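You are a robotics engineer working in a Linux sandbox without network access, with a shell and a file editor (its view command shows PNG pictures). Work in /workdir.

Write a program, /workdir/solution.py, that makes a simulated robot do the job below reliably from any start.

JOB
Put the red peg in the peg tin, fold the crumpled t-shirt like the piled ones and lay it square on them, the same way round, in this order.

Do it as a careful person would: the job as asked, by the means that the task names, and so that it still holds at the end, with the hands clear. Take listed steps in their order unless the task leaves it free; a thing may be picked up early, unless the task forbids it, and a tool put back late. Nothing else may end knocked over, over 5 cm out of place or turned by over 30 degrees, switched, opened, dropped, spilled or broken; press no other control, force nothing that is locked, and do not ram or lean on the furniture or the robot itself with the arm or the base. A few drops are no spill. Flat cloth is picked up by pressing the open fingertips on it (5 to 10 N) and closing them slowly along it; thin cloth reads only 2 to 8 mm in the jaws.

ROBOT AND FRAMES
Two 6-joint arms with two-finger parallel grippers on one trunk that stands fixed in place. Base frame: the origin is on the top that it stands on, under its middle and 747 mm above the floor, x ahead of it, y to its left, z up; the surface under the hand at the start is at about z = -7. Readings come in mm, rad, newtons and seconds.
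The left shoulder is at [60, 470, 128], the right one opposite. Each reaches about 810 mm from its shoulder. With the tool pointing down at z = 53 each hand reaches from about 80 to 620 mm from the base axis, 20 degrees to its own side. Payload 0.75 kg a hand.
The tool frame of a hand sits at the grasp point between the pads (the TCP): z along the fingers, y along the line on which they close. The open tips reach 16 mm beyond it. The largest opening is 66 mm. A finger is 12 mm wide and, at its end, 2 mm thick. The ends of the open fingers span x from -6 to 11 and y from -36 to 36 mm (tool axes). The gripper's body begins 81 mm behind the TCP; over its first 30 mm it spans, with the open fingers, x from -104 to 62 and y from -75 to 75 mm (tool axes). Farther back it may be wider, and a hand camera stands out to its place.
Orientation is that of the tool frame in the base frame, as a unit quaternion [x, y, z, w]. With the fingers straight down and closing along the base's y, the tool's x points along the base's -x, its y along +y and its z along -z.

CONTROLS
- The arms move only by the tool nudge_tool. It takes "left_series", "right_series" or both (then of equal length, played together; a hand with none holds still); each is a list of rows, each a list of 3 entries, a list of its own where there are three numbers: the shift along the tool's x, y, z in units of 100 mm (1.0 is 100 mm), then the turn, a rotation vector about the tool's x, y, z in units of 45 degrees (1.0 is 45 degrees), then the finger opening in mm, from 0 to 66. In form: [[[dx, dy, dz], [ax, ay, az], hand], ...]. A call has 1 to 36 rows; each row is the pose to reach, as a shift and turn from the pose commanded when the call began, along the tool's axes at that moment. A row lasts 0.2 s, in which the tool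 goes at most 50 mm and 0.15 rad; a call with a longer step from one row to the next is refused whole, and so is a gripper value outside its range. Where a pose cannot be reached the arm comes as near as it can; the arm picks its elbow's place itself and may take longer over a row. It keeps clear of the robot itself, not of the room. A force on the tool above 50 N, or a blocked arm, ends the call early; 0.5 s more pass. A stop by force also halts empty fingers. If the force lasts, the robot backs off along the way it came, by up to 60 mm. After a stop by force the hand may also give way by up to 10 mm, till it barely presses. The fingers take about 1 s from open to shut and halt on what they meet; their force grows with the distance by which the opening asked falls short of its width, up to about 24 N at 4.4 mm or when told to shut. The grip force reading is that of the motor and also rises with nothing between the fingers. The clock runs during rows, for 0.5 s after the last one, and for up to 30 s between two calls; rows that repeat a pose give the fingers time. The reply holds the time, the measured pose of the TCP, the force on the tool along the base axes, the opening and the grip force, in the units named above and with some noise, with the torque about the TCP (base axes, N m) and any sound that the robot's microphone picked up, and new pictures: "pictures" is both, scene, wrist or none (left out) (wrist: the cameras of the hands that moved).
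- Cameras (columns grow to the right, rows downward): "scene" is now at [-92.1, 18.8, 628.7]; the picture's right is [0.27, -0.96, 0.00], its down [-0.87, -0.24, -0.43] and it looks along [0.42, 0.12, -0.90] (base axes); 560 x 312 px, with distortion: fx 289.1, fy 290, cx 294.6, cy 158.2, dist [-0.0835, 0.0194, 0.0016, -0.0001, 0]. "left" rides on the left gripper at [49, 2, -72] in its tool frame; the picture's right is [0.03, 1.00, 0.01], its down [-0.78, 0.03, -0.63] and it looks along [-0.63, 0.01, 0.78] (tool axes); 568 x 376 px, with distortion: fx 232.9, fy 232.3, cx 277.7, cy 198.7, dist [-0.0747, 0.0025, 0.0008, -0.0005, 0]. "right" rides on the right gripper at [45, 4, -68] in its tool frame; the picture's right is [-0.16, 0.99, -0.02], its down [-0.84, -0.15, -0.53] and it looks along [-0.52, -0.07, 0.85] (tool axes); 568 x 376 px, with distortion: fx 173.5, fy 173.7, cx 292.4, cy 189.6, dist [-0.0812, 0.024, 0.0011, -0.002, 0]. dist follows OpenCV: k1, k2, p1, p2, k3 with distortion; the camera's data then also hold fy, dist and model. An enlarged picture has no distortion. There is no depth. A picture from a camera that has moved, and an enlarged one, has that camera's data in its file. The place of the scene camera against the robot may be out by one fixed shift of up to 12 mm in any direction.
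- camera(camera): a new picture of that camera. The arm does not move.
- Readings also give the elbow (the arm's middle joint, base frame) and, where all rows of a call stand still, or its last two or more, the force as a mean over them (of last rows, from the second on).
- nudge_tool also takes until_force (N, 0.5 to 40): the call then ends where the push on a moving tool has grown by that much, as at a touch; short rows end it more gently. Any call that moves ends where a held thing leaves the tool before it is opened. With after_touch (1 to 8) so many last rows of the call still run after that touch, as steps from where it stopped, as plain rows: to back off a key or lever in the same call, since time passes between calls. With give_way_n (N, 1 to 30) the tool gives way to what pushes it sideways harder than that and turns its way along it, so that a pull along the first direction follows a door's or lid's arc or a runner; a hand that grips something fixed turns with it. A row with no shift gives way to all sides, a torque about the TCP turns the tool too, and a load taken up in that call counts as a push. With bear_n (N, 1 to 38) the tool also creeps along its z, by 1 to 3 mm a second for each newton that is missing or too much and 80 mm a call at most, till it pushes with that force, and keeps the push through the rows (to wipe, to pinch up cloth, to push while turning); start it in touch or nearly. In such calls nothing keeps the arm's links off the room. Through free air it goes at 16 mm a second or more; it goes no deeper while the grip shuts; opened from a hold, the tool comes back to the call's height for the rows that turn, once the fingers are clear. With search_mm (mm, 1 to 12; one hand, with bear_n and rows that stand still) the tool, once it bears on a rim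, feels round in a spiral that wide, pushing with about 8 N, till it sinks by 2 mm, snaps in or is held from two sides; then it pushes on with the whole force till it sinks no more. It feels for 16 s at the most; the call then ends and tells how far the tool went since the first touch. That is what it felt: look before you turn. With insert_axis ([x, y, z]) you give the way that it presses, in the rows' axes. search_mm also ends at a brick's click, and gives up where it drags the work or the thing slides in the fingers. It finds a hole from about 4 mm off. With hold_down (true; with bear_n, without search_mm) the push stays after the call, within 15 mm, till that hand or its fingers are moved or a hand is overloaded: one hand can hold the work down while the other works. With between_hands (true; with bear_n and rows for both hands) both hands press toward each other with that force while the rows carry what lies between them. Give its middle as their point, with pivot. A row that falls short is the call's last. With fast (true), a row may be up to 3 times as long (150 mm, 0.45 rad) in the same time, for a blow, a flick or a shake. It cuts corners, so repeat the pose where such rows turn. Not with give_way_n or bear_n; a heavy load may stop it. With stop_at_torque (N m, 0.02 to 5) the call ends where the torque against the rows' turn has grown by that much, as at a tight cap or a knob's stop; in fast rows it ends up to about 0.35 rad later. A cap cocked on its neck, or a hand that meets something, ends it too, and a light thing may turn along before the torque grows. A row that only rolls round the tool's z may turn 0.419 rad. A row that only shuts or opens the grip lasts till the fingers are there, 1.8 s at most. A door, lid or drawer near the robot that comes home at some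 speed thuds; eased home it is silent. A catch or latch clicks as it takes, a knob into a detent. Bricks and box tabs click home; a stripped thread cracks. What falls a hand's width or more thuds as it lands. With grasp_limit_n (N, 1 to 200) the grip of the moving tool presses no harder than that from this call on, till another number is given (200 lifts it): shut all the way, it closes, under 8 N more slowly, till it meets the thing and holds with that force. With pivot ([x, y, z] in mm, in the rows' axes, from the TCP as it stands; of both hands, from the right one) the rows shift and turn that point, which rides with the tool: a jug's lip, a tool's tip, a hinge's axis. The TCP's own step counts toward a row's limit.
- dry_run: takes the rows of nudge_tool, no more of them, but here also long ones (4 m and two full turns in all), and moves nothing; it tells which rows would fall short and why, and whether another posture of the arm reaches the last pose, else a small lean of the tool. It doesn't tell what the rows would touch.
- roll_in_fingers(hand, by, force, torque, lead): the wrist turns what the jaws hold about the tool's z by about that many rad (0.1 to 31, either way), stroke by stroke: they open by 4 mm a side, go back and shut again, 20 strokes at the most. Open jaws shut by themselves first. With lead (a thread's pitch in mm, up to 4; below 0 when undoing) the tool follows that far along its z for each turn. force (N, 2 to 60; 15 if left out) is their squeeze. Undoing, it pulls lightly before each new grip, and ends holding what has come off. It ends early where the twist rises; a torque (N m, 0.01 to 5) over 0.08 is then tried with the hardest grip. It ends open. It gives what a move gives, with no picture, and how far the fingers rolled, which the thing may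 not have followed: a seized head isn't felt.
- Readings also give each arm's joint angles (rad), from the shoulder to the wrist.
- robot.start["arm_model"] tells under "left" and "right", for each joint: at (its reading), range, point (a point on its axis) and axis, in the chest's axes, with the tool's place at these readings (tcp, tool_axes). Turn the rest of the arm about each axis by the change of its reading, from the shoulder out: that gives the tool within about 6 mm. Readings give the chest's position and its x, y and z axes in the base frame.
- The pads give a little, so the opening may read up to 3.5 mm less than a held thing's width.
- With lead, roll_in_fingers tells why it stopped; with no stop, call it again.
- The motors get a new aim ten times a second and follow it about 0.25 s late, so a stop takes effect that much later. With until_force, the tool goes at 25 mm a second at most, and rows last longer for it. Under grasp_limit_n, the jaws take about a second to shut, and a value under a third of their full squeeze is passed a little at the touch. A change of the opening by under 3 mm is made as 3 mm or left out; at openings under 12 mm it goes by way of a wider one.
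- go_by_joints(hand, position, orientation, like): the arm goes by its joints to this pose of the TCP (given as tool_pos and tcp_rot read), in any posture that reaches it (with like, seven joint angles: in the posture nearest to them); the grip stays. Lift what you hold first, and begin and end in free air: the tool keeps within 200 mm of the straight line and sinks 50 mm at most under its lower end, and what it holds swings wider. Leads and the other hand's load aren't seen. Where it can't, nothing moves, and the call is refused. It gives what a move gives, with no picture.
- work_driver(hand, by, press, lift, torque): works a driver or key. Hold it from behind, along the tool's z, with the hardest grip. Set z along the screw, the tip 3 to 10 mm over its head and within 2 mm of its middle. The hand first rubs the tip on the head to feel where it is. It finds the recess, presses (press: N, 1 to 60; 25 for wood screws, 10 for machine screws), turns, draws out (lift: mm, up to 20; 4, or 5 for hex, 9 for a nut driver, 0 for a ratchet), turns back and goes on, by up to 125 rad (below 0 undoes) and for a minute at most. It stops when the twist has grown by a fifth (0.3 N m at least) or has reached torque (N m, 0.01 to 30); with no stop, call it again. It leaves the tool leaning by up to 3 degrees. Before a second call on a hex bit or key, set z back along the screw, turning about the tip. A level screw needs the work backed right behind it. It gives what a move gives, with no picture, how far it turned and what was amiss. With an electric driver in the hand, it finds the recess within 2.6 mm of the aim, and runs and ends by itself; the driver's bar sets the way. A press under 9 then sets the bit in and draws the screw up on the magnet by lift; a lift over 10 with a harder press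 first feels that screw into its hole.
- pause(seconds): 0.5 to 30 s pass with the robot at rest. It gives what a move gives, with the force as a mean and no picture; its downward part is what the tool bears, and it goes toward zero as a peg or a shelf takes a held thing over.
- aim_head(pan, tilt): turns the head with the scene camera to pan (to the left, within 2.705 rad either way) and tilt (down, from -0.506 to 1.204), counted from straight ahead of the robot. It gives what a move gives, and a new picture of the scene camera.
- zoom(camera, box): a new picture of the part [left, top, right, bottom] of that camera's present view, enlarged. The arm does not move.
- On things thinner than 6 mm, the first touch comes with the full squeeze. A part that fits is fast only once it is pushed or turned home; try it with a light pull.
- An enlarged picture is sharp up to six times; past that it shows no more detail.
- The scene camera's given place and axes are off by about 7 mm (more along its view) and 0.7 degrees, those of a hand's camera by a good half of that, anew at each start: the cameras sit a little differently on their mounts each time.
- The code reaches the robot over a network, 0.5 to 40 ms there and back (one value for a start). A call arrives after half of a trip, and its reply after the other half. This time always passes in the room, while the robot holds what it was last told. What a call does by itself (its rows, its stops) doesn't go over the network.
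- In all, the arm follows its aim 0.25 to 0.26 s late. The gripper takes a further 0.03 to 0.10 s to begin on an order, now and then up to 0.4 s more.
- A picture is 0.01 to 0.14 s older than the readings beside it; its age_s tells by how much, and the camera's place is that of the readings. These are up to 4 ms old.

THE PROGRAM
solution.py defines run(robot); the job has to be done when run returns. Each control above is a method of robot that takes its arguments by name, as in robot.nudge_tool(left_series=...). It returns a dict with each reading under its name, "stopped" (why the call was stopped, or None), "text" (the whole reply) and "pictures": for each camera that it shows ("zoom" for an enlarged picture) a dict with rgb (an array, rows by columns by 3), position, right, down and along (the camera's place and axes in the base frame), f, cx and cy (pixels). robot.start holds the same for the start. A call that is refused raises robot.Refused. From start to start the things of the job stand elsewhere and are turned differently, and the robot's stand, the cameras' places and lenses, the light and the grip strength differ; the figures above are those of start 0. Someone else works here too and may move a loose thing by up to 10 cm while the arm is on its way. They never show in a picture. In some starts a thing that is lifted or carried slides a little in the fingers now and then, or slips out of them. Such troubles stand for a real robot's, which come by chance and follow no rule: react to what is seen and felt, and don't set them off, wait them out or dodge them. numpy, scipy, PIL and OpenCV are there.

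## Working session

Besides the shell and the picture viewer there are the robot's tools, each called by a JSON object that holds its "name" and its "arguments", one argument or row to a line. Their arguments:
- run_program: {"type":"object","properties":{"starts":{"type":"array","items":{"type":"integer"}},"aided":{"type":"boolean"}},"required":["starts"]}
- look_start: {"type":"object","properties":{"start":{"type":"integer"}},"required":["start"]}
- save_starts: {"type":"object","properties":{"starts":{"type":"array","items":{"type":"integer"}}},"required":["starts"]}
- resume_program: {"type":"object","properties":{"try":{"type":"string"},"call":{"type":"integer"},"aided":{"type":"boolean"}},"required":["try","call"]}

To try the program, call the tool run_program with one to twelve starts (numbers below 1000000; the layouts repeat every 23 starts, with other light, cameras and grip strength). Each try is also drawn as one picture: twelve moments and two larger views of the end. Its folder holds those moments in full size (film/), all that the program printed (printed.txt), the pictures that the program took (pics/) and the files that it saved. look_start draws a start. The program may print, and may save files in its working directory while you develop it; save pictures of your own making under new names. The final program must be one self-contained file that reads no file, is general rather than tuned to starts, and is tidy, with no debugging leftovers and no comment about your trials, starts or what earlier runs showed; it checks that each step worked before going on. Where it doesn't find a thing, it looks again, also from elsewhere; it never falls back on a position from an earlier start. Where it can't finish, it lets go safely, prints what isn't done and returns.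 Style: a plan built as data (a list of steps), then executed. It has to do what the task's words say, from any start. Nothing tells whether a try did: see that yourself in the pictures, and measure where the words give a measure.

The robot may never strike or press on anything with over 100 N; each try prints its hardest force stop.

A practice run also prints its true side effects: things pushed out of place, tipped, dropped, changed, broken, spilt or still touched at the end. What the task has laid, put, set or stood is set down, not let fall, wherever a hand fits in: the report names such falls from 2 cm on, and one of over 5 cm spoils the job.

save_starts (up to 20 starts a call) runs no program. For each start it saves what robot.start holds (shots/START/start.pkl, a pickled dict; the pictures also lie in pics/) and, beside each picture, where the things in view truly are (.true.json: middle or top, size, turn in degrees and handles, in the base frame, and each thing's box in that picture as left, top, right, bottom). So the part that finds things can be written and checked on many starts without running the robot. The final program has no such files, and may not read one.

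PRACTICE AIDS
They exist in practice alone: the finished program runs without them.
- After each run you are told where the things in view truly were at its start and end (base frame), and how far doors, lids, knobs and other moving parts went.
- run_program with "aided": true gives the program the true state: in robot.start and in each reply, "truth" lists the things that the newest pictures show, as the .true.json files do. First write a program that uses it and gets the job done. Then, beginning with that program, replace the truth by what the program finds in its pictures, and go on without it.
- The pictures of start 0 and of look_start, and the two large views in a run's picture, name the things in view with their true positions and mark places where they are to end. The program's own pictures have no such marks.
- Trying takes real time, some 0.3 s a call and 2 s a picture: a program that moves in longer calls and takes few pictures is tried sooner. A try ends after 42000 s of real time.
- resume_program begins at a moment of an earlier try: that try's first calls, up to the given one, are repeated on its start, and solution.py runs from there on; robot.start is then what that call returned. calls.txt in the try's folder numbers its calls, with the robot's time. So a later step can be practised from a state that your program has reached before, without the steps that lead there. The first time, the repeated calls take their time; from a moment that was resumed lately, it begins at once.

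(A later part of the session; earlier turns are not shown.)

```bash
cd /workdir && cat src/30_things.py src/40_job.py
```

```text
# ---------------------------------------------------------------- things on the table

GRID = 1.5  # mm to a cell of the view from above
PEG_SIZE, TIN_SIZE = (70.0, 20.0), (139.0, 73.0)
TRUNK_FOOT, ARM_FEET = 66.0, 325.0  # the robot's own feet end and begin this far from its middle
TIN_HEIGHT, PILE_HEIGHT, BASKET_HEIGHT, PEG_HEIGHT = 34.0, 41.0, 74.0, 16.0


class View:
    """A region ((x, y) low and high) of the table as one picture shows it."""

    def __init__(self, picture, region, table):
        self.picture, self.table, self.low = picture, table, vec(*region[0])
        self.xy = np.dstack(np.meshgrid(*(np.arange(a, b, GRID) for a, b in zip(*region)), indexing="ij"))
        self.red, self.green, self.blue = channels(picture)
        rows, columns = self.red.shape
        seen = picture.on_level(np.dstack(np.meshgrid(np.arange(columns), np.arange(rows))), table)
        self.within = ((seen > region[0]) & (seen < region[1])).all(-1)

    def above(self, image, height):
        """An image of the picture's size, seen from above as if it all lay at this height."""
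        points = np.dstack([self.xy, np.full(self.xy.shape[:2], self.table + height)])
        return cv2.remap(image.astype(np.float32), self.picture.project(points).astype(np.float32),
                         None, cv2.INTER_LINEAR)

    def footprints(self, mask, *heights):
        """Outlines (x, y) of the masked things, whose sides are upright between these heights."""
        cells = np.all([self.above(mask, height) > 0.5 for height in heights], axis=0)
        return [self.low + GRID * patch[:, ::-1] for patch in patches(cells)]

    def closed(self, mask, gap):
        """The mask with its gaps of up to about so many mm filled."""
        radius = int(np.ceil(gap * self.picture.focal[0] / 1440))
        return cv2.morphologyEx(mask.astype(np.uint8), cv2.MORPH_CLOSE, disc(radius))

    def best_box(self, marks, size, pattern, least):
        """The box whose marks best fit a pattern (weight by distance beyond its sides) and end there, or None."""
        cells = np.dstack(np.mgrid[-62:63, -62:63]) * GRID
        best = None
        for yaw in range(0, 180, 5):
            beyond = Box(0, yaw, *size).beyond(cells)
            inner, ring = np.clip(pattern(beyond), 0, 1), (beyond > 3) & (beyond < 13)
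            weights = inner / inner.sum() - 1.3 * ring / ring.sum()
            _, fit, _, (column, row) = cv2.minMaxLoc(cv2.filter2D(marks, -1, weights, borderType=cv2.BORDER_CONSTANT))
            if fit > least:
                least, best = fit, Box(self.xy[row, column], yaw, *size)
        View.best = least  # DEV
        return best

    def cloth(self):
        """Pixels of the green shirts, with their prints."""
        over_red, over_both = self.green - self.red, 2 * self.green - self.red - self.blue
        mask = self.within & (over_red > 0.2) & (over_both > 0.25)
        if mask.any():
            mask = ((over_red > max(0.5 * np.median(over_red[mask]) - 0.09, 0.06))
                    & (over_both > 0.6 * np.median(over_both[mask]) - 0.14) & (self.green > self.blue - 0.12))
        return filled(mask.shape, patches(cv2.morphologyEx(mask.astype(np.uint8), cv2.MORPH_OPEN, disc(1))))


def find_peg(view, tin):
    """The peg-sized bar outside the tin that is redder and more sharply drawn than the table, or None."""
    red, green, blue = (view.above(c - np.median(c[view.within]), 0.6 * PEG_HEIGHT)
                        for c in (view.red, view.green, view.blue))
    warm = (red - green > -0.25) & (2 * green - red - blue < 0.25) & (red > -1.2)
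    warm = cv2.erode(cv2.morphologyEx(warm.astype(np.float32), cv2.MORPH_CLOSE, disc(4)), disc(3))
    warm *= (np.linalg.norm(view.xy, axis=-1) > TRUNK_FOOT) & (np.abs(view.xy[..., 1]) < ARM_FEET)
    warm *= (tin.beyond(view.xy) > 3) & (view.above(view.cloth(), 8) < 0.5)

    def relief(image, cells):
        return image - cv2.GaussianBlur(image * warm, (0, 0), cells) / (cv2.GaussianBlur(warm, (0, 0), cells) + 1e-3)

    redness = np.maximum(relief(red - green, 20) + 0.3 * np.minimum(relief(red, 20), 0), 0)
    marks = warm * np.minimum(redness + 1.6 * np.maximum(np.abs(relief(green, 3)) - 0.03, 0), 0.4)
    return view.best_box(marks, PEG_SIZE, lambda beyond: 0.5 - beyond / 4, 0.15)


def find_tin(view):
    """The box drawn by the thin, bright, yellow rim of the tin, or None."""
    rim = cv2.morphologyEx(view.above(view.green, TIN_HEIGHT), cv2.MORPH_TOPHAT, disc(3))
    rim *= view.above(np.minimum(view.green - view.blue - 0.2, view.red - view.green + 0.05), TIN_HEIGHT) > 0
    marks = cv2.dilate(np.clip(10 * rim - 0.7, 0, 1), disc(2))
    tin = view.best_box(marks, vec(*TIN_SIZE) + 12, lambda beyond: 2 - np.abs(beyond + 6), 0.36)
    if tin is None:
        return None
    near = tin.beyond(view.xy) < 12

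    def misfit(x):
        on_line = np.exp(-(Box(x[:2], *x[2:]).beyond(view.xy[near]) / 4) ** 2)
        return -on_line @ np.minimum(rim[near], 0.4)

    x = minimize(misfit, np.r_[tin.centre, tin.yaw, TIN_SIZE], method="L-BFGS-B").x
    return Box(x[:2], *x[2:])


def red_area_in(view, tin):
    """How much (square mm) of the mouth of the tin is clearly redder than the tin itself."""
    warmth, depth = (view.above(tint, TIN_HEIGHT)[tin.beyond(view.xy) < -8]
                     for tint in (view.red - view.green, view.red + 0.5 * view.blue - 1.5 * view.green))
    return ((warmth > np.median(warmth) + 0.25) & (depth > np.median(depth) + 0.35)).sum() * GRID**2


def free_place_in(view, tin):
    """A place in the tin, away from the blue pegs that lie there already."""
    taken = tin.local(view.xy[(tin.beyond(view.xy) < 0) & (view.above(view.blue - view.red, PEG_HEIGHT) > 0.1)])
    return tin.point(*(-np.clip(taken.mean(0), (-14, -10), (14, 10)))) if len(taken) else tin.centre


def find_basket(view):
    """The outline of the largest pale thing, or None."""
    pale = view.blue - view.cloth()
    mask = view.closed(view.within & (pale > np.median(pale[view.within]) + 0.45), 9)
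    outlines = view.footprints(filled(mask.shape, [cv2.convexHull(patch) for patch in patches(mask)]), BASKET_HEIGHT)
    return outlines[0] if outlines else None


def find_pile(view):
    for outline in view.footprints(view.cloth(), 8, PILE_HEIGHT - 6):
        box = Box.around(outline)
        if 190 < box.length < 290 and 150 < box.width < 240 and area(outline) > 0.85 * box.length * box.width:
            return box
    return None


def loose_cloth(view, pile, *heights):
    """Outlines of the cloth that is not the pile."""
    mask = view.cloth()
    grown = pile._replace(length=pile.length + 22, width=pile.width + 18).outline
    corners = view.picture.project(np.array([at(xy, view.table + z) for xy in grown for z in (5, PILE_HEIGHT)]))
    cv2.fillPoly(mask, [cv2.convexHull(corners.astype(np.int32))], 0)
    return [outline for outline in view.footprints(view.closed(mask, 16), *heights) if area(outline) > 500]


def find_print(view, outline, height):
    """The middle of the pale print on the chest within this outline, or None."""
    cells = np.round((outline - view.low) / GRID).astype(np.int32)[:, ::-1]
    inside = cv2.erode(filled(view.xy.shape[:2], [cells]), disc(10)) > 0
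    if not inside.any():
        return None
    tint, light = view.above(view.red - view.blue, height), view.above(view.red, height)
    vivid = min(np.median(view.above(view.green - view.red, height)[inside]), 0.48)
    pale = inside & (tint > np.median(tint[inside]) + 0.25 * vivid) & (light > np.median(light[inside]) + 0.43 * vivid)
    pale = cv2.morphologyEx(pale.astype(np.uint8), cv2.MORPH_OPEN, disc(1))
    groups = [(pale & filled(pale.shape, [patch])) > 0 for patch in patches(cv2.dilate(pale, disc(10)))]
    ink = view.xy[max(groups, key=np.sum, default=pale > 0)]
    return ink.mean(0) if len(ink) * GRID**2 > 2000 else None


def extent(points, start, end, share=50):
    """How far points (place, reach) reach between two places, as a percentile over that stretch."""
    slices = [points[(points[:, 0] >= a) & (points[:, 0] < a + 5), 1] for a in np.arange(start, end, 5)]
    reaches = [s.max() for s in slices if s.size]
    if not reaches:
        raise Trouble("an edge of the shirt is not where it should be")
    return np.percentile(reaches, share)


class Shape:
    """Cloth in the axes of a frame: u from the collar toward the hem, v to the left."""

    def __init__(self, outlines, frame):
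        self.points = frame.local(np.vstack(outlines))

    def side(self, hand, start, end, share=50):
        """How far the cloth reaches to one side between two values of u."""
        return extent(self.points * (1, SIDE[hand]), start, end, share)

    def end(self, way, start, end, share=50):
        """The u of the far (way 1) or near (way -1) end between two values of v."""
        return way * extent(self.points[:, ::-1] * (1, way), min(start, end), max(start, end), share)

    def corner(self, hand):
        """The u of a far corner and how far it lies to its side, from the edges that meet there."""
        end, out = self.points[np.argmax(self.points @ direction(SIDE[hand] * 40))] * (1, SIDE[hand])
        for _ in range(2):
            end = self.end(1, SIDE[hand] * (out - 45), SIDE[hand] * (out - 12))
            out = self.side(hand, end - 45, end - 12)
        return end, out


Tip = namedtuple("Tip", "point outward")


def tips_of(outline, reach=45.0):
    """The corners that stick out of an outline."""
    way = np.r_[0, np.cumsum(np.linalg.norm(np.diff(outline, axis=0), axis=1))]
    line = np.column_stack([np.interp(np.arange(0, way[-1], 2.0), way, c) for c in outline.T])
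    span = int(reach / 2)
    before, after = np.roll(line, span, axis=0) - line, np.roll(line, -span, axis=0) - line
    angle = np.abs(wrap(heading(before.T) - heading(after.T)))
    tips = []
    for i in np.argsort(angle):
        inward = unit(before[i] + after[i])
        if (angle[i] < 130 and depth_in(outline, line[i] + 10 * inward) > 0
                and all(np.linalg.norm(line[i] - tip.point) > 0.8 * reach for tip in tips)):
            tips.append(Tip(line[i], -inward))
    return tips


# ---------------------------------------------------------------- looking and handling

HEAD = (0.0, 1.19)  # pan and tilt that show the whole table
OTHER_HEADS = ((0.5, 1.1), (-0.5, 1.1), (0.0, 0.9))
TABLE = ((-140, -380), (590, 380))
WHOLE_VIEW = ((-140, -650), (600, 650))
PEG_REGION = ((20, -380), (520, 240))
BASKET_REGION = ((150, 150), (590, 650))
SIGHTINGS = {"left": ((500, 170), (380, 60), (230, -15), (210, 190)),
             "right": ((500, -200), (360, -60), (230, 15), (150, -230))}
FREE_LANE = ((510, 90), (260, 80))  # where a load is drawn onto the table when it has to be set down
BARE_SPOTS = ((450, 150), (500, 200), (400, 50), (320, -20), (370, 230))


class Job:
    """What the robot knows of the room, and the moves that the steps share."""

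    def __init__(self, robot):
        self.robot, self.arms = robot, Arms(robot)
        self.camera_error = np.zeros(6)
        self.head = self.overview = None
        self.table = -5.0
        self.tin = self.pile = self.basket = self.shirt = None
        self.next_tip = None  # near where to lift the shirt if it has to be spread anew
        self.lifts = 0  # how often the shirt has been lifted by a tip
        self.crease = None  # where (along, across) each hand holds the crease
        self.on_pile = False

    def turn_head(self, head):
        if head != self.head:
            self.head = head
            self.overview = self.robot.aim_head(pan=head[0], tilt=head[1])["pictures"]["scene"]

    def picture_of(self, points):
        """An enlarged picture that takes in these points."""
        pixels = Picture(self.overview, self.camera_error).project(np.array(points, float))
        low, high, whole = pixels.min(0), pixels.max(0), vec(*self.overview["rgb"].shape[1::-1])
        size = whole * np.clip(((high - low) / whole).max(), 1 / 6, 0.99)
        corner = np.clip((low + high - size) / 2, 0, whole - size - 0.01)
        zoom = self.robot.zoom(camera="scene", box=np.r_[corner, corner + size].tolist())
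        return Picture(zoom["pictures"]["zoom"], self.camera_error)

    def view(self, region, head=HEAD):
        self.turn_head(head)
        xs, ys = zip(*region)
        return View(self.picture_of([(x, y, self.table + 10) for x in xs for y in ys]), region, self.table)

    def seek(self, name, find, region, last_seen=None):
        """Find a thing in a region; failing that, look again with the hands away and the head turned."""
        thing = find(self.view(region))
        for head in (HEAD,) + OTHER_HEADS:
            if thing is None:
                self.park()
                thing = find(self.view(TABLE, head))
        if thing is None and last_seen is None:
            raise Trouble(f"cannot see {name}")
        return thing or last_seen

    def obstacles(self):
        """Outline and height of each thing that stands on the table."""
        things = (self.tin.outline, TIN_HEIGHT), (self.pile.outline, PILE_HEIGHT), (self.basket, BASKET_HEIGHT)
        return [thing for thing in things if thing[0] is not None]

    def is_free(self, xy):
        """Whether open fingers can come down on the table here."""
        return all(depth_in(outline, xy) < -26 for outline, _ in self.obstacles())

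    def has_room(self, tip, rot):
        """Whether the body of a hand in this pose keeps off the things on the table."""
        return all(np.hypot(min(depth_in(outline, centre), 0), max(centre[2] - self.table - height, 0)) > radius + 9
                   for outline, height in self.obstacles() for centre, radius in hand_balls(tip, rot))

    def above(self, xy, height):
        return at(xy, self.table + height)

    def park(self, hands=HANDS):
        """Raise the hands and take them to the sides, out of the view."""
        arms = self.arms
        arms.move({h: [arms.leaning(h, at(arms.aim[h].tip, max(arms.aim[h].tip[2], 150))),
                       arms.leaning(h, (300, SIDE[h] * 440, 190))] for h in hands})

    def hover(self, ways, height, clearance=60.0):
        """Bring the fingertips down to `height` over the given poses, making up for the arms' lag."""
        arms = self.arms
        if not arms.move({h: [w._replace(tip=w.tip + (height + clearance) * UP), Way(w.tip + (height + 10) * UP)]
                          for h, w in ways.items()}):
            raise Miss("a hand did not get to its place")
        arms.move({h: Way(w.tip + height * UP - arms.lag(h), arms.aim[h].rot * arms.rot(h).inv() * arms.aim[h].rot)
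                   for h, w in ways.items()})

    def lower(self, hand, height):
        """Sink gently to this height over the table, or until something is met; gives the height reached."""
        arms = self.arms
        for tries in range(5):
            left = arms.tip(hand)[2] - self.table - height
            if left > 1.5 and (tries < 2 or arms.push(hand) < -1):
                arms.move({hand: Way(arms.aim[hand].tip - left * UP)}, speed=25, until_force=6)
        return arms.tip(hand)[2] - self.table

    def pinch(self, ways, outlines=None, thickness=(1, 1), steps=np.zeros((2, 2)), force=7, stages=8):
        """Press the open fingertips on the cloth, shut them and lift a little; gives where each hand took hold.

        More force and more stages of shutting take up more layers. A hand whose bite is thinner than its
        `thickness` lets go and tries again, one of its `steps` further on.
        """
        arms, todo, places = self.arms, ways, {}
        self.hover(ways, 8)
        if outlines:
            self.check_unmoved(outlines)
        for tries_left in (3, 2, 1, 0):
            for hand, way in todo.items():
                arms.bear(hand, rows=force + 2, force=force)
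                places[hand] = way.tip[:2]
            closing = {h: [Way(opening=o) for o in np.linspace(w.opening, 0, stages + 1)[1:]] for h, w in todo.items()}
            if not arms.move(closing):
                arms.grip(todo, 0)
            arms.move({h: Way(arms.aim[h].tip + 28 * UP) for h in todo}, speed=60)
            log('   bite', tries_left, {h: arms.opening(h) for h in todo})  # DEV
            todo = {h: todo[h]._replace(tip=todo[h].tip + at(step, 0))
                    for h, least, step in zip(HANDS, thickness, steps) if h in todo and arms.opening(h) < least}
            if not todo or not tries_left:
                break
            for hand in todo:
                arms.bear(hand)
            arms.move({h: Way(opening=w.opening) for h, w in todo.items()})
            self.hover(todo, 8, 20)
            force += 1
        if not all(map(self.holds, ways)):
            raise Miss("the fingers did not take up the cloth")
        self.next_tip = None
        return places

    def check_unmoved(self, outlines):
        """Check that the shirt shows nowhere but within the outlines that it had."""
        for outline in loose_cloth(self.view(around(outlines[0].mean(0), 330)), self.pile, 6)[:1]:
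            if np.percentile([max(depth_in(old, point) for old in outlines) for point in outline[::8]], 12) < -14:
                raise Miss("the shirt has moved")

    def holds(self, hand):
        return self.arms.aim[hand].opening == 0 and self.arms.opening(hand) > 0.6

    def check_hold(self, hands):
        for hand in hands:
            if not self.holds(hand):
                raise Trouble(f"the {hand} hand has no hold")

    def guide(self, ways, as_measured=False, **options):
        """Go through waypoints, making up for the arms' usual sag, or for the one that they have now."""
        arms = self.arms
        return arms.move({h: [way._replace(tip=way.tip - arms.lag(h)[2] * UP) if as_measured else arms.upheld(h, way)
                              for way in ways[h]] for h in ways}, **options)

    def carry(self, ways, **options):
        """Move with something in the hands and check that it is still there."""
        arrived = self.guide(ways, **options)
        self.check_hold(ways)
        if not arrived:
            raise Trouble("a move was cut short")

    def lay_down(self, hand):
        """Draw what hangs from a hand onto the free part of the table, so that it lies stretched out."""
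        arms, (start, end) = self.arms, FREE_LANE
        high = arms.aim[hand].tip[:2] + 40 * unit(start - arms.aim[hand].tip[:2])
        self.guide({hand: [arms.leaning(hand, self.above(xy, z)) for xy, z in ((high, 440), (start, 420), (end, 70))]})

    def let_go(self):
        """Set down whatever the hands hold, and take them away."""
        arms = self.arms
        raised = [h for h in HANDS if self.holds(h) and arms.tip(h)[2] > self.table + 45]
        for hand in sorted(HANDS, key=lambda h: (h in raised, h == "left")):
            if hand in raised[:1]:
                with suppress(Trouble):
                    self.lay_down(hand)
            if self.holds(hand) and hand not in raised[1:]:
                self.lower(hand, 6)
            arms.grip([hand], min(arms.opening(hand) + 20, WIDE))
            with suppress(Trouble):
                self.park([hand])


def around(xy, reach):
    return xy - reach, xy + reach


# ---------------------------------------------------------------- steps: getting ready

def calibrate(job):
    """Sight the shut fingertips to learn how far camera and arms are out."""
    arms, sights = job.arms, []
    job.turn_head(HEAD)
    arms.grip(HANDS, 0)
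    job.park()
    for hand, spots in SIGHTINGS.items():
        for i, spot in enumerate(spots):
            sight = at(spot, 120) - job.overview["position"]
            slant = np.degrees(np.arccos(-unit(sight)[2]))
            rot = pointing(heading(sight) - SIDE[hand] * 20 * (i % 2), max(54 - slant, 0), heading(sight) + 180)
            arms.move({hand: Way(at(spot, 120), rot)})
            tip = arms.tip(hand)
            picture = job.picture_of([tip + (x, y, 0) for x in (-55, 55) for y in (-55, 55)])
            pixel, fit = find_fingertips(picture, tip, arms.rot(hand))
            if fit > 0.5:
                sights.append((HANDS.index(hand), tip, picture.data, pixel))
        job.park([hand])

    def misses(x):
        return np.array([Picture(data, x[:6]).on_level(pixel, tip[2]) - tip[:2] - x[6:].reshape(2, 2)[k]
                         for k, tip, data, pixel in sights]).reshape(-1, 2)

    usual = vec(9, 9, 11, 0.012, 0.012, 0.012, 4, 2, 4, 2)
    error = least_squares(lambda x: np.r_[misses(x).ravel() / 2, x / usual], 0 * usual, x_scale=usual, loss="soft_l1").x
    if (np.linalg.norm(misses(error), axis=1) < 6).sum() < 5:
        raise Trouble("the fingertips were not seen clearly")
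    job.camera_error = error[:6]
    for hand, shift in zip(HANDS, error[6:].reshape(2, 2)):
        arms.correct(hand, at(shift, 0))


def locate_pile(job):
    """Find the pile; its axes run toward the collars, which lie ahead."""
    pile = job.seek("the pile", find_pile, TABLE, job.pile)
    job.pile = find_pile(job.view(around(pile.centre, 165))) or pile


def survey(job):
    """Find the things that stand on the table."""
    job.tin = job.seek("the peg tin", find_tin, PEG_REGION, job.tin)
    locate_pile(job)
    job.basket = find_basket(job.view(BASKET_REGION))


def feel_table(job):
    """Touch the table on a bare spot to learn its height."""
    arms, view = job.arms, job.view(TABLE)
    things = view.footprints(view.cloth(), 0) + [box.outline for box in (job.tin, find_peg(view, job.tin)) if box]
    things += [job.basket] if job.basket is not None else []
    spot = min(BARE_SPOTS, key=lambda xy: max((depth_in(thing, xy) for thing in things), default=0))
    job.hover({"left": Way(job.above(spot, 0), pointing(arms.bearing("left", spot)), 0)}, 20, 110)
    arms.bear("left", rows=16)
    if abs(arms.tip("left")[2] - job.table) > 17:
        raise Trouble("the table was not felt where it should be")
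    job.table = arms.tip("left")[2]
    job.park(["left"])


# ---------------------------------------------------------------- steps: the peg

def peg_holds(job, peg, place):
    """A hand and its orientations to take the peg, to carry it and to lay it lengthwise in the tin."""
    tilts = sorted(((lean, cant) for lean in range(0, 41, 5) for cant in range(-20, 21, 5)),
                   key=lambda tilt: tilt[0] + 3 * abs(tilt[1]))
    for lean, cant in tilts:
        for hand in ("right", "left"):
            def rots(xy, axis):
                yaws = sorted((axis, axis + 180), key=lambda yaw: abs(wrap(yaw - job.arms.bearing(hand, xy) / 2)))
                poses = [turn(yaw) * Rotation.from_euler("x", cant, degrees=True) * pointing(0, lean) for yaw in yaws]
                return [rot for rot in poses if all(job.arms.reaches(hand, job.above(xy, z), rot) for z in (0, 150))]

            take, lay = rots(peg.centre, peg.yaw), rots(place, job.tin.yaw)
            if take and lay:
                return hand, take[0], job.arms.leaning(hand, job.above(place, 150)).rot, lay[0]
    raise Trouble("the red peg is out of reach")


def stow_peg(job):
    """Set the red peg down in the tin."""
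    arms = job.arms
    if peg_is_stowed(job):
        return
    peg = job.seek("the red peg", lambda view: find_peg(view, job.tin), PEG_REGION)
    log("peg", peg, View.best)  # DEV
    hand, take, bring, lay = peg_holds(job, peg, job.tin.centre)
    arms.move({hand: Way(job.above(peg.centre, 150), take, 46)})
    again = find_peg(job.view(around(peg.centre, 150)), job.tin)
    log("peg", again, View.best)  # DEV
    if again and np.linalg.norm(again.centre - peg.centre) > 20:
        raise Trouble("the red peg has moved")
    job.hover({hand: Way(job.above(peg.centre, 0))}, 24, 20)
    if job.lower(hand, 3) > PEG_HEIGHT - 4:
        raise Trouble("the fingers came down on something")
    arms.grip([hand], 0)
    job.check_hold([hand])
    grasp_height = arms.tip(hand)[2] - job.table
    job.carry({hand: [Way(job.above(peg.centre, 110)), Way(job.above(job.tin.centre, 150), bring), Way(rot=lay)]})

    view = job.view(around(job.tin.centre, 170))
    job.tin = find_tin(view) or job.tin
    place = job.above(free_place_in(view, job.tin), grasp_height)
    job.hover({hand: Way(place)}, TIN_HEIGHT + 8, 30)
    job.lower(hand, grasp_height + 5)
    arms.grip([hand], arms.opening(hand) + 10)
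    arms.move({hand: Way(arms.aim[hand].tip + 80 * UP)})
    job.park([hand])
    if not peg_is_stowed(job):
        raise Trouble("the red peg is not in the tin")


def peg_is_stowed(job):
    job.tin = job.seek("the peg tin", find_tin, PEG_REGION)
    return red_area_in(job.view(around(job.tin.centre, 110)), job.tin) > 55
```

```bash
cd /workdir && cat src/50_spread.py src/70_plan.py
```

```text
# ---------------------------------------------------------------- steps: spreading the shirt

HALF_LENGTH, HALF_BODY, HALF_SPAN = 222.0, 155.0, 235.0  # of the spread shirt
HEM_HOLD, SLEEVE_HOLD = 120.0, 200.0  # half the distance between hands that hold the shirt taut
WORK_REGION = ((30, -220), (615, 420))


def see_shirt(job, *heights, region=WORK_REGION):
    view = job.view(region)
    outlines = loose_cloth(view, job.pile, *heights)
    top(view, traceback.extract_stack()[-2].name, lines=outlines)  # DEV
    if not outlines:
        raise Trouble("cannot see the shirt")
    return outlines


def see_face(job, height):
    """Outline of the shirt that lies spread, and the middle of its print if that shows."""
    view = job.view(WORK_REGION)
    outlines = loose_cloth(view, job.pile, height)[:1]
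    top(view, traceback.extract_stack()[-2].name, lines=outlines)  # DEV
    if not outlines:
        raise Trouble("cannot see the shirt")
    return outlines, find_print(view, outlines[0], height + 4)


def clear_frame(job, wish, shifts, yaws, places, widths, way=(0, 1)):
    """The frame near `wish` in which cloth of these half widths at these places keeps off other things."""
    things = [(outline, weight) for (outline, _), weight in zip(job.obstacles(), (3, 2, 1))]
    border = [(u, side * np.interp(u, places, widths))
              for u in range(places[0], places[-1], 12) for side in (-1, -0.5, 0, 1)]

    def cost(frame):
        points = [frame.point(*uv) for uv in border]
        overlap = sum(weight * max(0, *(depth_in(thing, p) + 10 for p in points)) for thing, weight in things)
        return overlap + 0.8 * abs(frame.yaw - wish.yaw) + 0.25 * np.linalg.norm(frame.centre - wish.centre)

    return min((Box(wish.centre + shift * vec(*way), wish.yaw + yaw) for shift in shifts for yaw in yaws), key=cost)


def level_grip(job, hand, xy, yaw, opening, wish=0):
    """A pose whose fingertips close level with the table, across `yaw`, leaning about as wished."""
    if not job.is_free(xy):
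        raise Trouble("the shirt lies too near to something else")
    for lean in sorted(range(-44, 45, 4), key=lambda lean: abs(lean - wish)):
        tip, rot = job.above(xy, 0), pointing(yaw, lean)
        if job.has_room(tip, rot) and all(job.arms.reaches(hand, tip + z * UP, rot) for z in (-5, 70)):
            return Way(tip, rot, opening)
    return Way(job.above(xy, 0), job.arms.leaning(hand, job.above(xy, 70)).rot, opening)


def both_hands(job, frame, half, path, yaw=None):
    """Ways for two hands that stay `half` either side of a frame's axis, through (u, height, least lean)."""
    return {h: [job.arms.leaning(h, job.above(frame.point(u, SIDE[h] * half), z), yaw, lean)
                for u, z, lean in path] for h in HANDS}


def best_tip(job, tips, merit):
    tips = [tip for tip in tips if all(job.is_free(tip.point - inset * tip.outward) for inset in (20, 30))]
    if not tips:
        raise Trouble("no tip of the shirt sticks out")
    return max(tips, key=lambda tip: merit(tip.point))


def take_sleeves(job):
    """Lift the shirt by a sleeve or the tip that sticks out most, and take the tip that then trails on the table."""
    arms = job.arms
    outlines = see_shirt(job, 8, region=TABLE)
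    tips, middle = tips_of(outlines[0]), middle_of(outlines[0])
    if job.next_tip is None:
        tip = best_tip(job, tips, lambda p: np.linalg.norm(p - middle) + 0.4 * (p - middle) @ direction(-45))
    else:
        tip = best_tip(job, tips, lambda p: -np.linalg.norm(p - job.next_tip))
    if V.get('wrong') and not job.lifts: tip = best_tip(job, tips, lambda p: p @ direction(V['wrong']))  # DEV
    yaw = wrap(heading(tip.outward) + 30, 180) - 30
    job.pinch({"left": level_grip(job, "left", tip.point - 25 * tip.outward, yaw, 40)}, outlines,
              steps=[-10 * tip.outward] * 2)
    job.lifts += 1
    job.carry({"left": [arms.leaning("left", job.above(tip.point + (20, 20), 150), yaw),
                        arms.leaning("left", (300, 120, 362), -30, 30), arms.leaning("left", (400, 90, 510), -30, 50),
                        arms.leaning("left", (415, 90, 455), -30, 50), arms.leaning("left", (500, 120, 319), -30, 45)]})
    tips = tips_of(see_shirt(job, 8, region=((200, -80), (560, 300)))[0], 60)
    tip = best_tip(job, [tip for tip in tips if tip.point[0] < 500], lambda p: p @ direction(155))
    if V.get('lobe') and job.lifts == 1: tip = best_tip(job, [tip for tip in tips if tip.point[0] < 500], lambda p: p @ direction(V['lobe']))  # DEV
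    yaw = np.clip(heading(-tip.outward), 20, 90)
    job.pinch({"right": level_grip(job, "right", tip.point - 22 * tip.outward, yaw, 38)},
              steps=[-10 * tip.outward] * 2, force=5, stages=1)


def lay_by_sleeves(job, half=SLEEVE_HOLD):
    """Stretch the shirt between the hands and draw it onto the table, so that its hem lies flat."""
    job.shirt = clear_frame(job, Box(vec(200, 70), 0), range(-40, 120, 5), (0, 4, 8, 12),
                            (-50, 40, 55, 300), (HALF_SPAN, HALF_SPAN, HALF_BODY + 10, HALF_BODY + 10))
    path = (340, 364, 45), (272, 270, 30), (150, 132, 10), (68, 54, 0), (0, 44, 0)
    job.carry(both_hands(job, job.shirt, half, path))
    job.arms.grip(HANDS, 40)
    job.park()
    job.next_tip = job.shirt.point(0, HALF_SPAN if job.lifts % 2 else -HALF_SPAN)


def pinch_sleeves(job, outlines, sleeves):
    """Pinch a tip with each hand; gives half the distance at which the hands hold the shirt taut."""
    span = np.linalg.norm(sleeves["left"].point - sleeves["right"].point)
    if span < 300:
        raise Trouble("no second sleeve shows")
    grips = {h: level_grip(job, h, tip.point - 28 * tip.outward, job.arms.bearing(h, tip.point), 36)
             for h, tip in sleeves.items()}
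    job.pinch(grips, outlines, steps=[-14 * sleeves[h].outward for h in HANDS], force=5, stages=1)
    return min(span / 2 - 10, SLEEVE_HOLD)


def find_hem(outlines, frame):
    """The left and right corner of the shirt at the far end of a frame, if they are those of its open hem."""
    shape = Shape(outlines[:1], frame)
    left, right = (frame.point(*vec(*shape.corner(h)) * (1, SIDE[h])) for h in HANDS)
    log('hem', left, right, round(np.linalg.norm(left - right)), area(outlines[0]))  # DEV
    slant, bow = wrap(heading(left - right) - 90 - frame.yaw), depth_in(outlines[0], (left + right) / 2)
    return (left, right) if abs(slant) < 22 and abs(bow) < 28 and 278 < np.linalg.norm(left - right) < 345 else None


def open_hem(job):
    """While a hand had a corner of the hem, the second sleeve lies ahead: lay the shirt again by both sleeves."""
    for _ in range(3):
        outlines = see_shirt(job, 3)
        if area(outlines[0]) < 75000:
            raise Trouble("the shirt has not opened")
        if find_hem(outlines, job.shirt):
            return
        tips, (ahead, left), middle = tips_of(outlines[0]), job.shirt.axes, middle_of(outlines[0])
        sleeves = {h: best_tip(job, tips, lambda p: p @ (SIDE[h] * left - 0.3 * ahead)) for h in HANDS}
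        free = best_tip(job, tips, lambda p: p @ ahead + 0.4 * abs((p - middle) @ left))
        sleeves["left" if (free.point - middle) @ left > 0 else "right"] = free
        lay_by_sleeves(job, pinch_sleeves(job, outlines, sleeves))


def take_hem(job):
    """Take the shirt by the corners of its hem and lift it."""
    frame, outlines = job.shirt, see_shirt(job, 3)
    corners = find_hem(outlines, frame)
    if not corners:
        raise Trouble("the hem does not lie open")
    yaw = heading(corners[0] - corners[1]) - 90
    job.pinch({h: level_grip(job, h, Box(corner, yaw).point(-24, -SIDE[h] * 22), yaw, 42)
               for h, corner in zip(HANDS, corners)}, outlines, (2.6, 2.6), [-7 * direction(yaw)] * 2)
    job.carry(both_hands(job, frame, HEM_HOLD, [(210, 250, 10), (110, 478, 55)], frame.yaw))


def lay_by_hem(job):
    """Lay the shirt that hangs by its hem out flat, collar ahead, and brush the fingers off its corners."""
    arms = job.arms
    job.shirt = lane = clear_frame(job, Box(vec(345, 95), 0), range(-50, 70, 5), (-4, 0, 4),
                                   (-215, 25, 45, 130, 200), (HALF_BODY + 10, HALF_BODY + 10, 210, 220, 110))
    far = min(190, 190 - 0.9 * (lane.point(190, 0)[1] - 130))
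    job.carry(both_hands(job, lane, HEM_HOLD, [(far - 12, 470, 60)], lane.yaw), speed=150)
    path = (far, 428, 60), (far - 40, 395, 50), (-12, 212, 10), (-160, 62, 0), (-218, 20, 0)
    job.carry(both_hands(job, lane, HEM_HOLD, path, lane.yaw))
    arms.grip(HANDS, 22)
    arms.move({h: Way(arms.aim[h].tip + at(SIDE[h] * 22 * lane.axes[1], 4)) for h in HANDS})
    job.park()


def outermost_tips(job, outlines, left, right):
    """For each hand the tip that lies farthest toward its heading."""
    tips = tips_of(outlines[0])
    return {h: best_tip(job, tips, lambda p: p @ direction(toward)) for h, toward in zip(HANDS, (left, right))}


def change_sleeves(job, outlines):
    """Set the spread shirt down crosswise, let the hands change sleeves, and lay it by them."""
    arms = job.arms
    half = pinch_sleeves(job, outlines, outermost_tips(job, outlines, 65, -65)) - 8
    path = ((420, 90), 0, 200), ((360, 80), 25, 300), ((340, 70), 55, 300), ((335, 50), 82, 270), ((335, 80), 82, 30)
    job.carry({h: [arms.leaning(h, job.above(Box(vec(*centre), yaw).point(0, SIDE[h] * half), z), yaw - 25 * SIDE[h])
                   for centre, yaw, z in path] for h in HANDS})
    arms.grip(HANDS, 40)
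    job.park()
    outlines = see_shirt(job, 8, 28)
    lay_by_sleeves(job, pinch_sleeves(job, outlines, outermost_tips(job, outlines, -8, 172)))


def turn_face_up(job):
    """Turn the spread shirt over until its print shows."""
    for turns_left in (2, 1, 0):
        outlines, chest = see_face(job, 3)
        if V.get('flip'): V['flip'] -= 1; chest = None  # DEV
        if chest is not None:
            return
        if not turns_left:
            raise Trouble("the shirt still lies face down")
        change_sleeves(job, outlines)
        for step in (open_hem, take_hem, lay_by_hem):
            step(job)


# ---------------------------------------------------------------- the plan

Step = namedtuple("Step", "do part again_from tries", defaults=(6,))
PEG, SHIRT = "putting the red peg in the tin", "folding the t-shirt neatly onto the pile"
PATIENCE = 1500.0  # seconds after which no step is tried again
PLAN = [
    Step(calibrate, PEG, calibrate),
    Step(survey, PEG, survey),
    Step(feel_table, PEG, survey),
    Step(stow_peg, PEG, stow_peg),
    Step(clear_pile, SHIRT, clear_pile),
    Step(survey, SHIRT, survey),
    Step(take_sleeves, SHIRT, clear_pile),
    Step(lay_by_sleeves, SHIRT, clear_pile),
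    Step(open_hem, SHIRT, clear_pile, 14),
    Step(take_hem, SHIRT, clear_pile, 10),
    Step(lay_by_hem, SHIRT, clear_pile),
    Step(turn_face_up, SHIRT, clear_pile),
    Step(fold_in_half, SHIRT, clear_pile),
    Step(smooth_shoulders, SHIRT, clear_pile),
    Step(locate_pile, SHIRT, locate_pile),
    Step(take_crease, SHIRT, clear_pile),
    Step(lay_on_pile, SHIRT, clear_pile),
    Step(pat_packet, SHIRT, pat_packet),
    Step(check_packet, SHIRT, clear_pile, 3),
    Step(stow_peg, "checking that the red peg is still in the tin", stow_peg, 2),
]


def execute(job, plan):
    """Take the steps in turn, going back after trouble; gives the steps that are left undone."""
    place, failures = 0, Counter()
    while place < len(plan):
        step = plan[place]
        if job.arms.reading['t'] > V.get('cap', 400) and step.do not in (lay_on_pile, pat_packet, check_packet, stow_peg): break  # DEV
        try:
            step.do(job)
            mark(job, step.do.__name__)  # DEV
            place += 1
        except Exception as trouble:  # also a refused call, or a picture that makes no sense
            print(f"{step.do.__name__}: {trouble}")
            log('TROUBLE', step.do.__name__, trouble)  # DEV
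            job.let_go()
            failures[step] += 1
            if failures[step] == step.tries or job.arms.reading["t"] > PATIENCE:
                break
            while not isinstance(trouble, Miss) and plan[place].do is not step.again_from:
                place -= 1
    return plan[place:]


def run(robot):
    for part in dict.fromkeys(step.part for step in execute(Job(robot), PLAN)):
        print("Not done:", part)
```

```bash
cd /workdir && cat src/60_fold.py
```

```text
# ---------------------------------------------------------------- steps: folding

STIFF = 18.0  # how far pinched cloth stands out of the jaws before it hangs
PRINT_TO_FOLD, PRINT_TO_COLLAR = 95.0, 133.0
HALF_PILE = (114.0, 94.0)
COLLAR_RISE = 8.0  # how far the collar stands beyond the shoulders
PATS = [(u, v) for v in (-42, -14, 42) for u in (76, 28, -20, -64, -90)]
DRAPE_GAINS = vec((1.3, -0.4, 0.6), (0.1, 1.4, 0.6), (0, 0, 1.1))  # from errors of the edges to changes of the aims
DRAPE_LIMITS = (45, -86, -8), (110, -20, 32)  # aims within which the trailing side lands on the pile
SECOND_BITE = {"left": 12, "right": 5}
CREASE_LEAN = {"left": -24, "right": 24}  # keeps the bodies of the hands apart


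def see_front(job, height):
    """Outline of the shirt that lies face up, and a frame on its print."""
    outlines, chest = see_face(job, height)
    if chest is None:
        raise Trouble("the shirt does not lie face up")
    return outlines, Box(chest, job.shirt.yaw)


def crease_hold(job, hand, point, yaw, lean, roll=0.0, stiff=STIFF):
    """A pose that holds a crease along `yaw` and lets the cloth hang from `point`; None if out of reach.

    The hand rolls about the crease, and gives up some of its lean along it, as little as reach and trunk allow.
    """
    tilts = [(l, r) for l in range(lean - 16, lean + 17, 8) for r in range(-85, 86, 5)]
    for l, r in sorted(tilts, key=lambda t: 5 * (t[0] - lean) ** 2 + (t[1] - roll) ** 2):
        rot = Rotation.from_rotvec(np.radians(r) * at(direction(yaw), 0)) * pointing(yaw, l)
        tip = point - stiff * (UP + rot.apply(UP)) * (1, 1, 0.3)
        if job.arms.reaches(hand, tip, rot) and trunk_gap(tip, rot) > 14:
            if abs(l - lean) > 8 or abs(r - roll) > 30: log('tilt', hand, np.round(point), lean, l, roll, r)  # DEV
            return Way(tip, rot)
    return None


def nearest_hold(job, hand, point, *how):
    """A crease hold at `point`, or as little nearer to the shoulder as it takes."""
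    back = unit(at(job.arms.shoulder[hand] - point, 0))
    for short in range(0, 70, 5):
        way = crease_hold(job, hand, point + short * back, *how)
        if way:
            if short: log('short', hand, short)  # DEV
            return way
    raise Trouble(f"the {hand} hand cannot reach {np.round(point)}")


def fold_in_half(job):
    """Lift the shirt by its waist and lay it down so that the lower half trails under the upper."""
    arms, bite, inset = job.arms, V.get('wbite', 46), 27
    outlines, flat = see_front(job, 3)
    for _ in range(2):
        shape = Shape(outlines, flat)
        hips = flat.point(-170, (shape.side("left", -230, -110) - shape.side("right", -230, -110)) / 2)
        flat = flat._replace(yaw=heading(flat.centre - hips))
    shape = Shape(outlines, flat)
    left, right = (shape.side(h, -125, -75) for h in HANDS)
    if not 235 < left + right < 350:
        raise Trouble("the shirt does not lie flat")
    collar = np.clip(shape.end(1, -80, 80, 70), 100, 122)
    flat = flat._replace(centre=flat.point((collar - HALF_LENGTH - PRINT_TO_FOLD) / 2, (left - right) / 2))
    half = (left + right) / 2 - inset
    job.shirt = flat  # DEV
    job.pinch({h: level_grip(job, h, flat.point(0, SIDE[h] * half), flat.yaw - SIDE[h] * 90, bite, 8) for h in HANDS},
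              outlines, (2.6, 2.6))

    job.shirt = goal = clear_frame(job, Box(vec(225, 35), 50), range(0, 31, 5), (0, 3),
                                   (-5, 20, 120, 220), (HALF_BODY + 5, 200, HALF_SPAN, HALF_BODY), (-1, 1))
    run_up = V.get('run', 265)
    between = Box((flat.centre + goal.point(run_up, 0)) / 2, (flat.yaw + goal.yaw) / 2)

    def ways(path):
        return {h: [nearest_hold(job, h, job.above(frame.point(u, SIDE[h] * half), z), frame.yaw - SIDE[h] * 90, 8)
                    for frame, u, z in path] for h in HANDS}

    half = np.clip(HALF_BODY + 8 - inset, half + 5, half + 24)
    job.carry(ways([(flat, 0, 120), (flat, 0, 250), (between, 0, 262), (goal, run_up + 4, 250)]), speed=170)
    top(job.view(WORK_REGION), 'halfhang')  # DEV
    path = (run_up, 218), (run_up - 105, 160), (105, 92), (58, 38), (bite / 2 - 4, 10)
    job.carry(ways([(goal, u, z) for u, z in path]), speed=150)
    arms.grip(HANDS, 20)
    arms.move({h: Way(arms.aim[h].tip + at(-22 * goal.axes[0], 14)) for h in HANDS}, speed=100)
    job.park()


def smooth_shoulders(job):
    """Stroke the sleeves of the halved shirt outward, which takes the pleats out of its shoulders."""
    arms, frame = job.arms, job.shirt
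    outlines, chest = see_front(job, 6)
    shape, grips, slides = Shape(outlines, frame), {}, {}
    for hand in HANDS:
        cuff = shape.side(hand, 60, 170, 75)
        v = SIDE[hand] * (cuff - 24)
        u = np.clip((shape.end(1, v - 5, v + 5) + shape.end(-1, v - 5, v + 5)) / 2 + 10, 90, 135)
        if not job.is_free(frame.point(u, v)):
            return
        grips[hand] = level_grip(job, hand, frame.point(u, v), frame.yaw, 44)
        short = HALF_SPAN - cuff + SIDE[hand] * frame.local(chest.centre)[1]
        slides[hand] = at(np.clip(short, 9, 35) * vec(0.25, SIDE[hand]) @ frame.axes, 0)
        log('   pull', hand, round(u), round(cuff), round(short))  # DEV
    job.hover(grips, 10)
    for hand in HANDS:
        arms.bear(hand)
    arms.wipe(slides)
    job.park()


def take_crease(job):
    """Pinch all layers of the halved shirt at both ends of its left crease."""
    outlines, shirt = see_front(job, 6)
    shape = Shape(outlines, shirt)
    slope = (shape.end(-1, -115, -55) - shape.end(-1, 55, 115)) / 170
    shirt = shirt._replace(yaw=shirt.yaw + np.degrees(slope))
    fold = Shape(outlines, shirt).end(-1, 60, 115)
    if abs(fold + PRINT_TO_FOLD) > 30:
        raise Trouble("the shirt is not folded at its waist")
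    length = PRINT_TO_COLLAR - fold
    shirt = Box(shirt.point(fold + length / 2, 0), shirt.yaw)
    log('   length', round(length), round(shirt.yaw))  # DEV
    places = {"left": (length / 2 - V.get('back', 54), V.get('crl', 104)), "right": (20 - length / 2, V.get('crr', 100))}
    held = job.pinch({h: level_grip(job, h, shirt.point(*places[h]), shirt.yaw, 50, CREASE_LEAN[h]) for h in HANDS},
                     outlines, (5.3, 3.6), vec((-12, 14), (3, 14)) @ shirt.axes, 9)
    job.shirt = shirt
    job.crease = {}
    for hand in HANDS:  # a hand that had to try again has more cloth beyond its fingers
        u, v = shirt.local(held[hand])
        job.crease[hand] = vec(u + 7 + 3 * SIDE[hand], -SECOND_BITE[hand] * (v > places[hand][1] + 1))


def crease_ways(job, path, stiff=STIFF):
    """Ways for the hands that hold the crease, through (frame, v, height over the pile, left roll, right roll)."""
    return {h: [nearest_hold(job, h, job.above(frame.point(*job.crease[h] + (0, v)), PILE_HEIGHT + z),
                             frame.yaw, CREASE_LEAN[h], rolls[i], stiff) for frame, v, z, *rolls in path]
            for i, h in enumerate(HANDS)}


def drape(job, start, side, behind):
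    """Let the hanging shirt down on the pile: to the right until its side trails under, then over to the left.

    The sleeve touches down with the hands at v = `start`, the side seam with them at `side` and `behind` the middle.
    """
    pile = job.pile

    def askew(part, skew=0):
        return Box(pile.point(-behind * part, 0), pile.yaw + skew)

    job.carry(crease_ways(job, [(askew(0.3), start, 365, -60, 0), (askew(0.3), start, 342, -60, 0)]), speed=120)
    top(job.view(around(pile.centre, 190)), 'over', 45, lines=[pile.outline])  # DEV
    swing = min(V.get('swing', -84), side - 10)
    job.carry(crease_ways(job, [(askew(0.5, 3), start, 325, -60, 0), (askew(1, 9), side, 235, -60, 0),
                                (askew(1, 6), (side + 2 * swing) / 3, 185, -60, 0)]), speed=120, as_measured=True)
    job.carry(crease_ways(job, [(askew(1, 4), swing, 153, -60, 0), (askew(0.8, 3), -58, 134, -55, 0),
                                (askew(0.6, 2), -28, 117, -50, 0), (askew(0.4), 2, 93, -45, -10),
                                (askew(0.2), 36, 64, -45, -20)]), speed=120, as_measured=True)
    job.carry(crease_ways(job, [(pile, 75, 26, -45, -35)], 0), speed=100)


def see_packet(job):
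    """The edges of the cloth on the pile, and the middle of its print if that shows."""
    view = job.view(around(job.pile.centre, 190))
    top(view, 'final' if job.on_pile else 'laid', 63, lines=[job.pile.outline])  # DEV
    outlines = [outline for outline in view.footprints(view.cloth(), PILE_HEIGHT + 22) if area(outline) > 1000]
    if not outlines:
        raise Trouble("cannot see the pile")
    return Shape(outlines, job.pile), find_print(view, outlines[0], PILE_HEIGHT + 26)


def drape_error(job):
    """How far the shoulder, the side and the collar end of the held shirt lie beyond where they should."""
    packet, _ = see_packet(job)
    places = np.arange(70, -60, -5)
    edge = np.array([packet.side("right", u, u + 5) for u in places]) - HALF_PILE[1]
    shows = np.logical_and.accumulate((np.diff(edge, prepend=0) > -5) | (places > 15))  # up to the forearm
    shoulder, side = np.polyval(np.polyfit(places[shows], edge[shows], 1), (55, -35))
    return vec(shoulder, side, packet.end(1, -85, -25, 80) - HALF_PILE[0]) + (2, -1, 5)


def lay_on_pile(job):
    """Carry the halved shirt by its crease and drape it on the pile, until its free edges lie on the pile's."""
    arms, shirt, pile = job.arms, job.shirt, job.pile
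    bring = [(shirt, 70, 90, 0, 0), (shirt, 30, 290, -20, 0), (Box(vec(260, -65), 35), 0, 345, -50, 0),
             (Box(vec(205, pile.centre[1]), 5), 30, 350, -60, 0), (pile, 30, 355, -60, 0)]
    lift = [(pile, 40, 110, -45, 0), (pile, 0, 230, -60, 0), (pile, 30, 365, -60, 0)]
    leave = [(pile, 95, 50, -45, -30), (pile, 80, 90, -45, 0), (pile, 30, 140, -50, 0)]
    job.carry(crease_ways(job, bring), speed=170)
    aims = vec(80, -63, 10)
    for tolerance in (10, 14, np.inf):
        drape(job, *aims)
        over = drape_error(job)
        log('   drape', aims.round(), 'over', over.round(), [arms.opening(h) for h in HANDS])  # DEV
        change = np.clip(aims + DRAPE_GAINS @ over, *DRAPE_LIMITS) - aims
        if max(*np.abs(over), 0.8 * abs(over[0] - over[1])) < tolerance or np.abs(change).max() < tolerance:
            break
        aims += change
        job.carry(crease_ways(job, lift), speed=170)
    arms.grip(HANDS, 20)
    job.on_pile = True
    job.guide(crease_ways(job, leave, 0), speed=100)
    arms.move({"left": arms.leaning("left", (330, 60, 190)), "right": arms.leaning("right", (200, -200, 190))})
    job.park()


def pat_packet(job):
    """Pat the folds of the laid shirt down to the thickness of a piled one."""
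    arms, pile = job.arms, job.pile
    spots = [job.above(pile.point(*place), 1.5 * PILE_HEIGHT) for place in PATS]
    job.hover({"right": Way(spots[0], pointing(pile.yaw), 56)}, 30, 40)
    upheld = -arms.lag("right")[2]
    for spot in spots:
        arms.move({"right": [Way(spot + (upheld + z) * UP) for z in (55, 10, 0, 0, 0, 55)]}, speed=120)
    arms.move({"right": Way(spots[0] + 80 * UP)})  # away from the trunk before the hand turns
    job.park(["right"])


def check_packet(job):
    """Check that the shirt has stayed on the pile and lies square on it."""
    for outline in loose_cloth(job.view(WHOLE_VIEW), job.pile, PILE_HEIGHT):
        if area(outline) > 5000 and job.pile.beyond(outline).max() > 100:
            job.on_pile = False
            raise Trouble("the shirt has not stayed on the pile")
    packet, chest = see_packet(job)
    length, width = HALF_PILE
    outmost, bulk = (vec(packet.end(1, -width, width, share) - length, -packet.end(-1, -width, width, share) - length,
                         *(packet.side(h, -length, length, share) - width - 5 for h in HANDS)) for share in (97, 60))
    log('   overhang', outmost.round(), bulk.round(), chest is not None and job.pile.local(chest).round())  # DEV
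    if V.get('reject'): V['reject'] -= 1; raise Trouble('test')  # DEV
    for edge, over, usual in zip(("front", "rear") + HANDS, outmost, bulk + (COLLAR_RISE, 0, 0, 0)):
        if abs(over) > 21:
            raise Trouble(f"the shirt's {edge} edge is {abs(over):.0f} mm off the pile's")
        if over - usual > 15:
            raise Trouble(f"cloth sticks out at the shirt's {edge} edge")
    if outmost.reshape(2, 2).sum(1).max() > 25:
        raise Trouble("the folded shirt is larger than the piled ones")
    if chest is None or (np.abs(job.pile.local(chest) - (-15, -5)) > 27).any():
        raise Trouble("the shirt is not folded about its middle")


def clear_pile(job):
    """Take the shirt off the pile again, if it has been laid there badly."""
    if job.on_pile:
        shoulder = job.above(job.pile.point(60, -50), PILE_HEIGHT + 18)
        job.pinch({"right": Way(shoulder, pointing(job.pile.yaw + 60), 44)}, force=5, stages=1)
        job.on_pile = False
        job.let_go()
```

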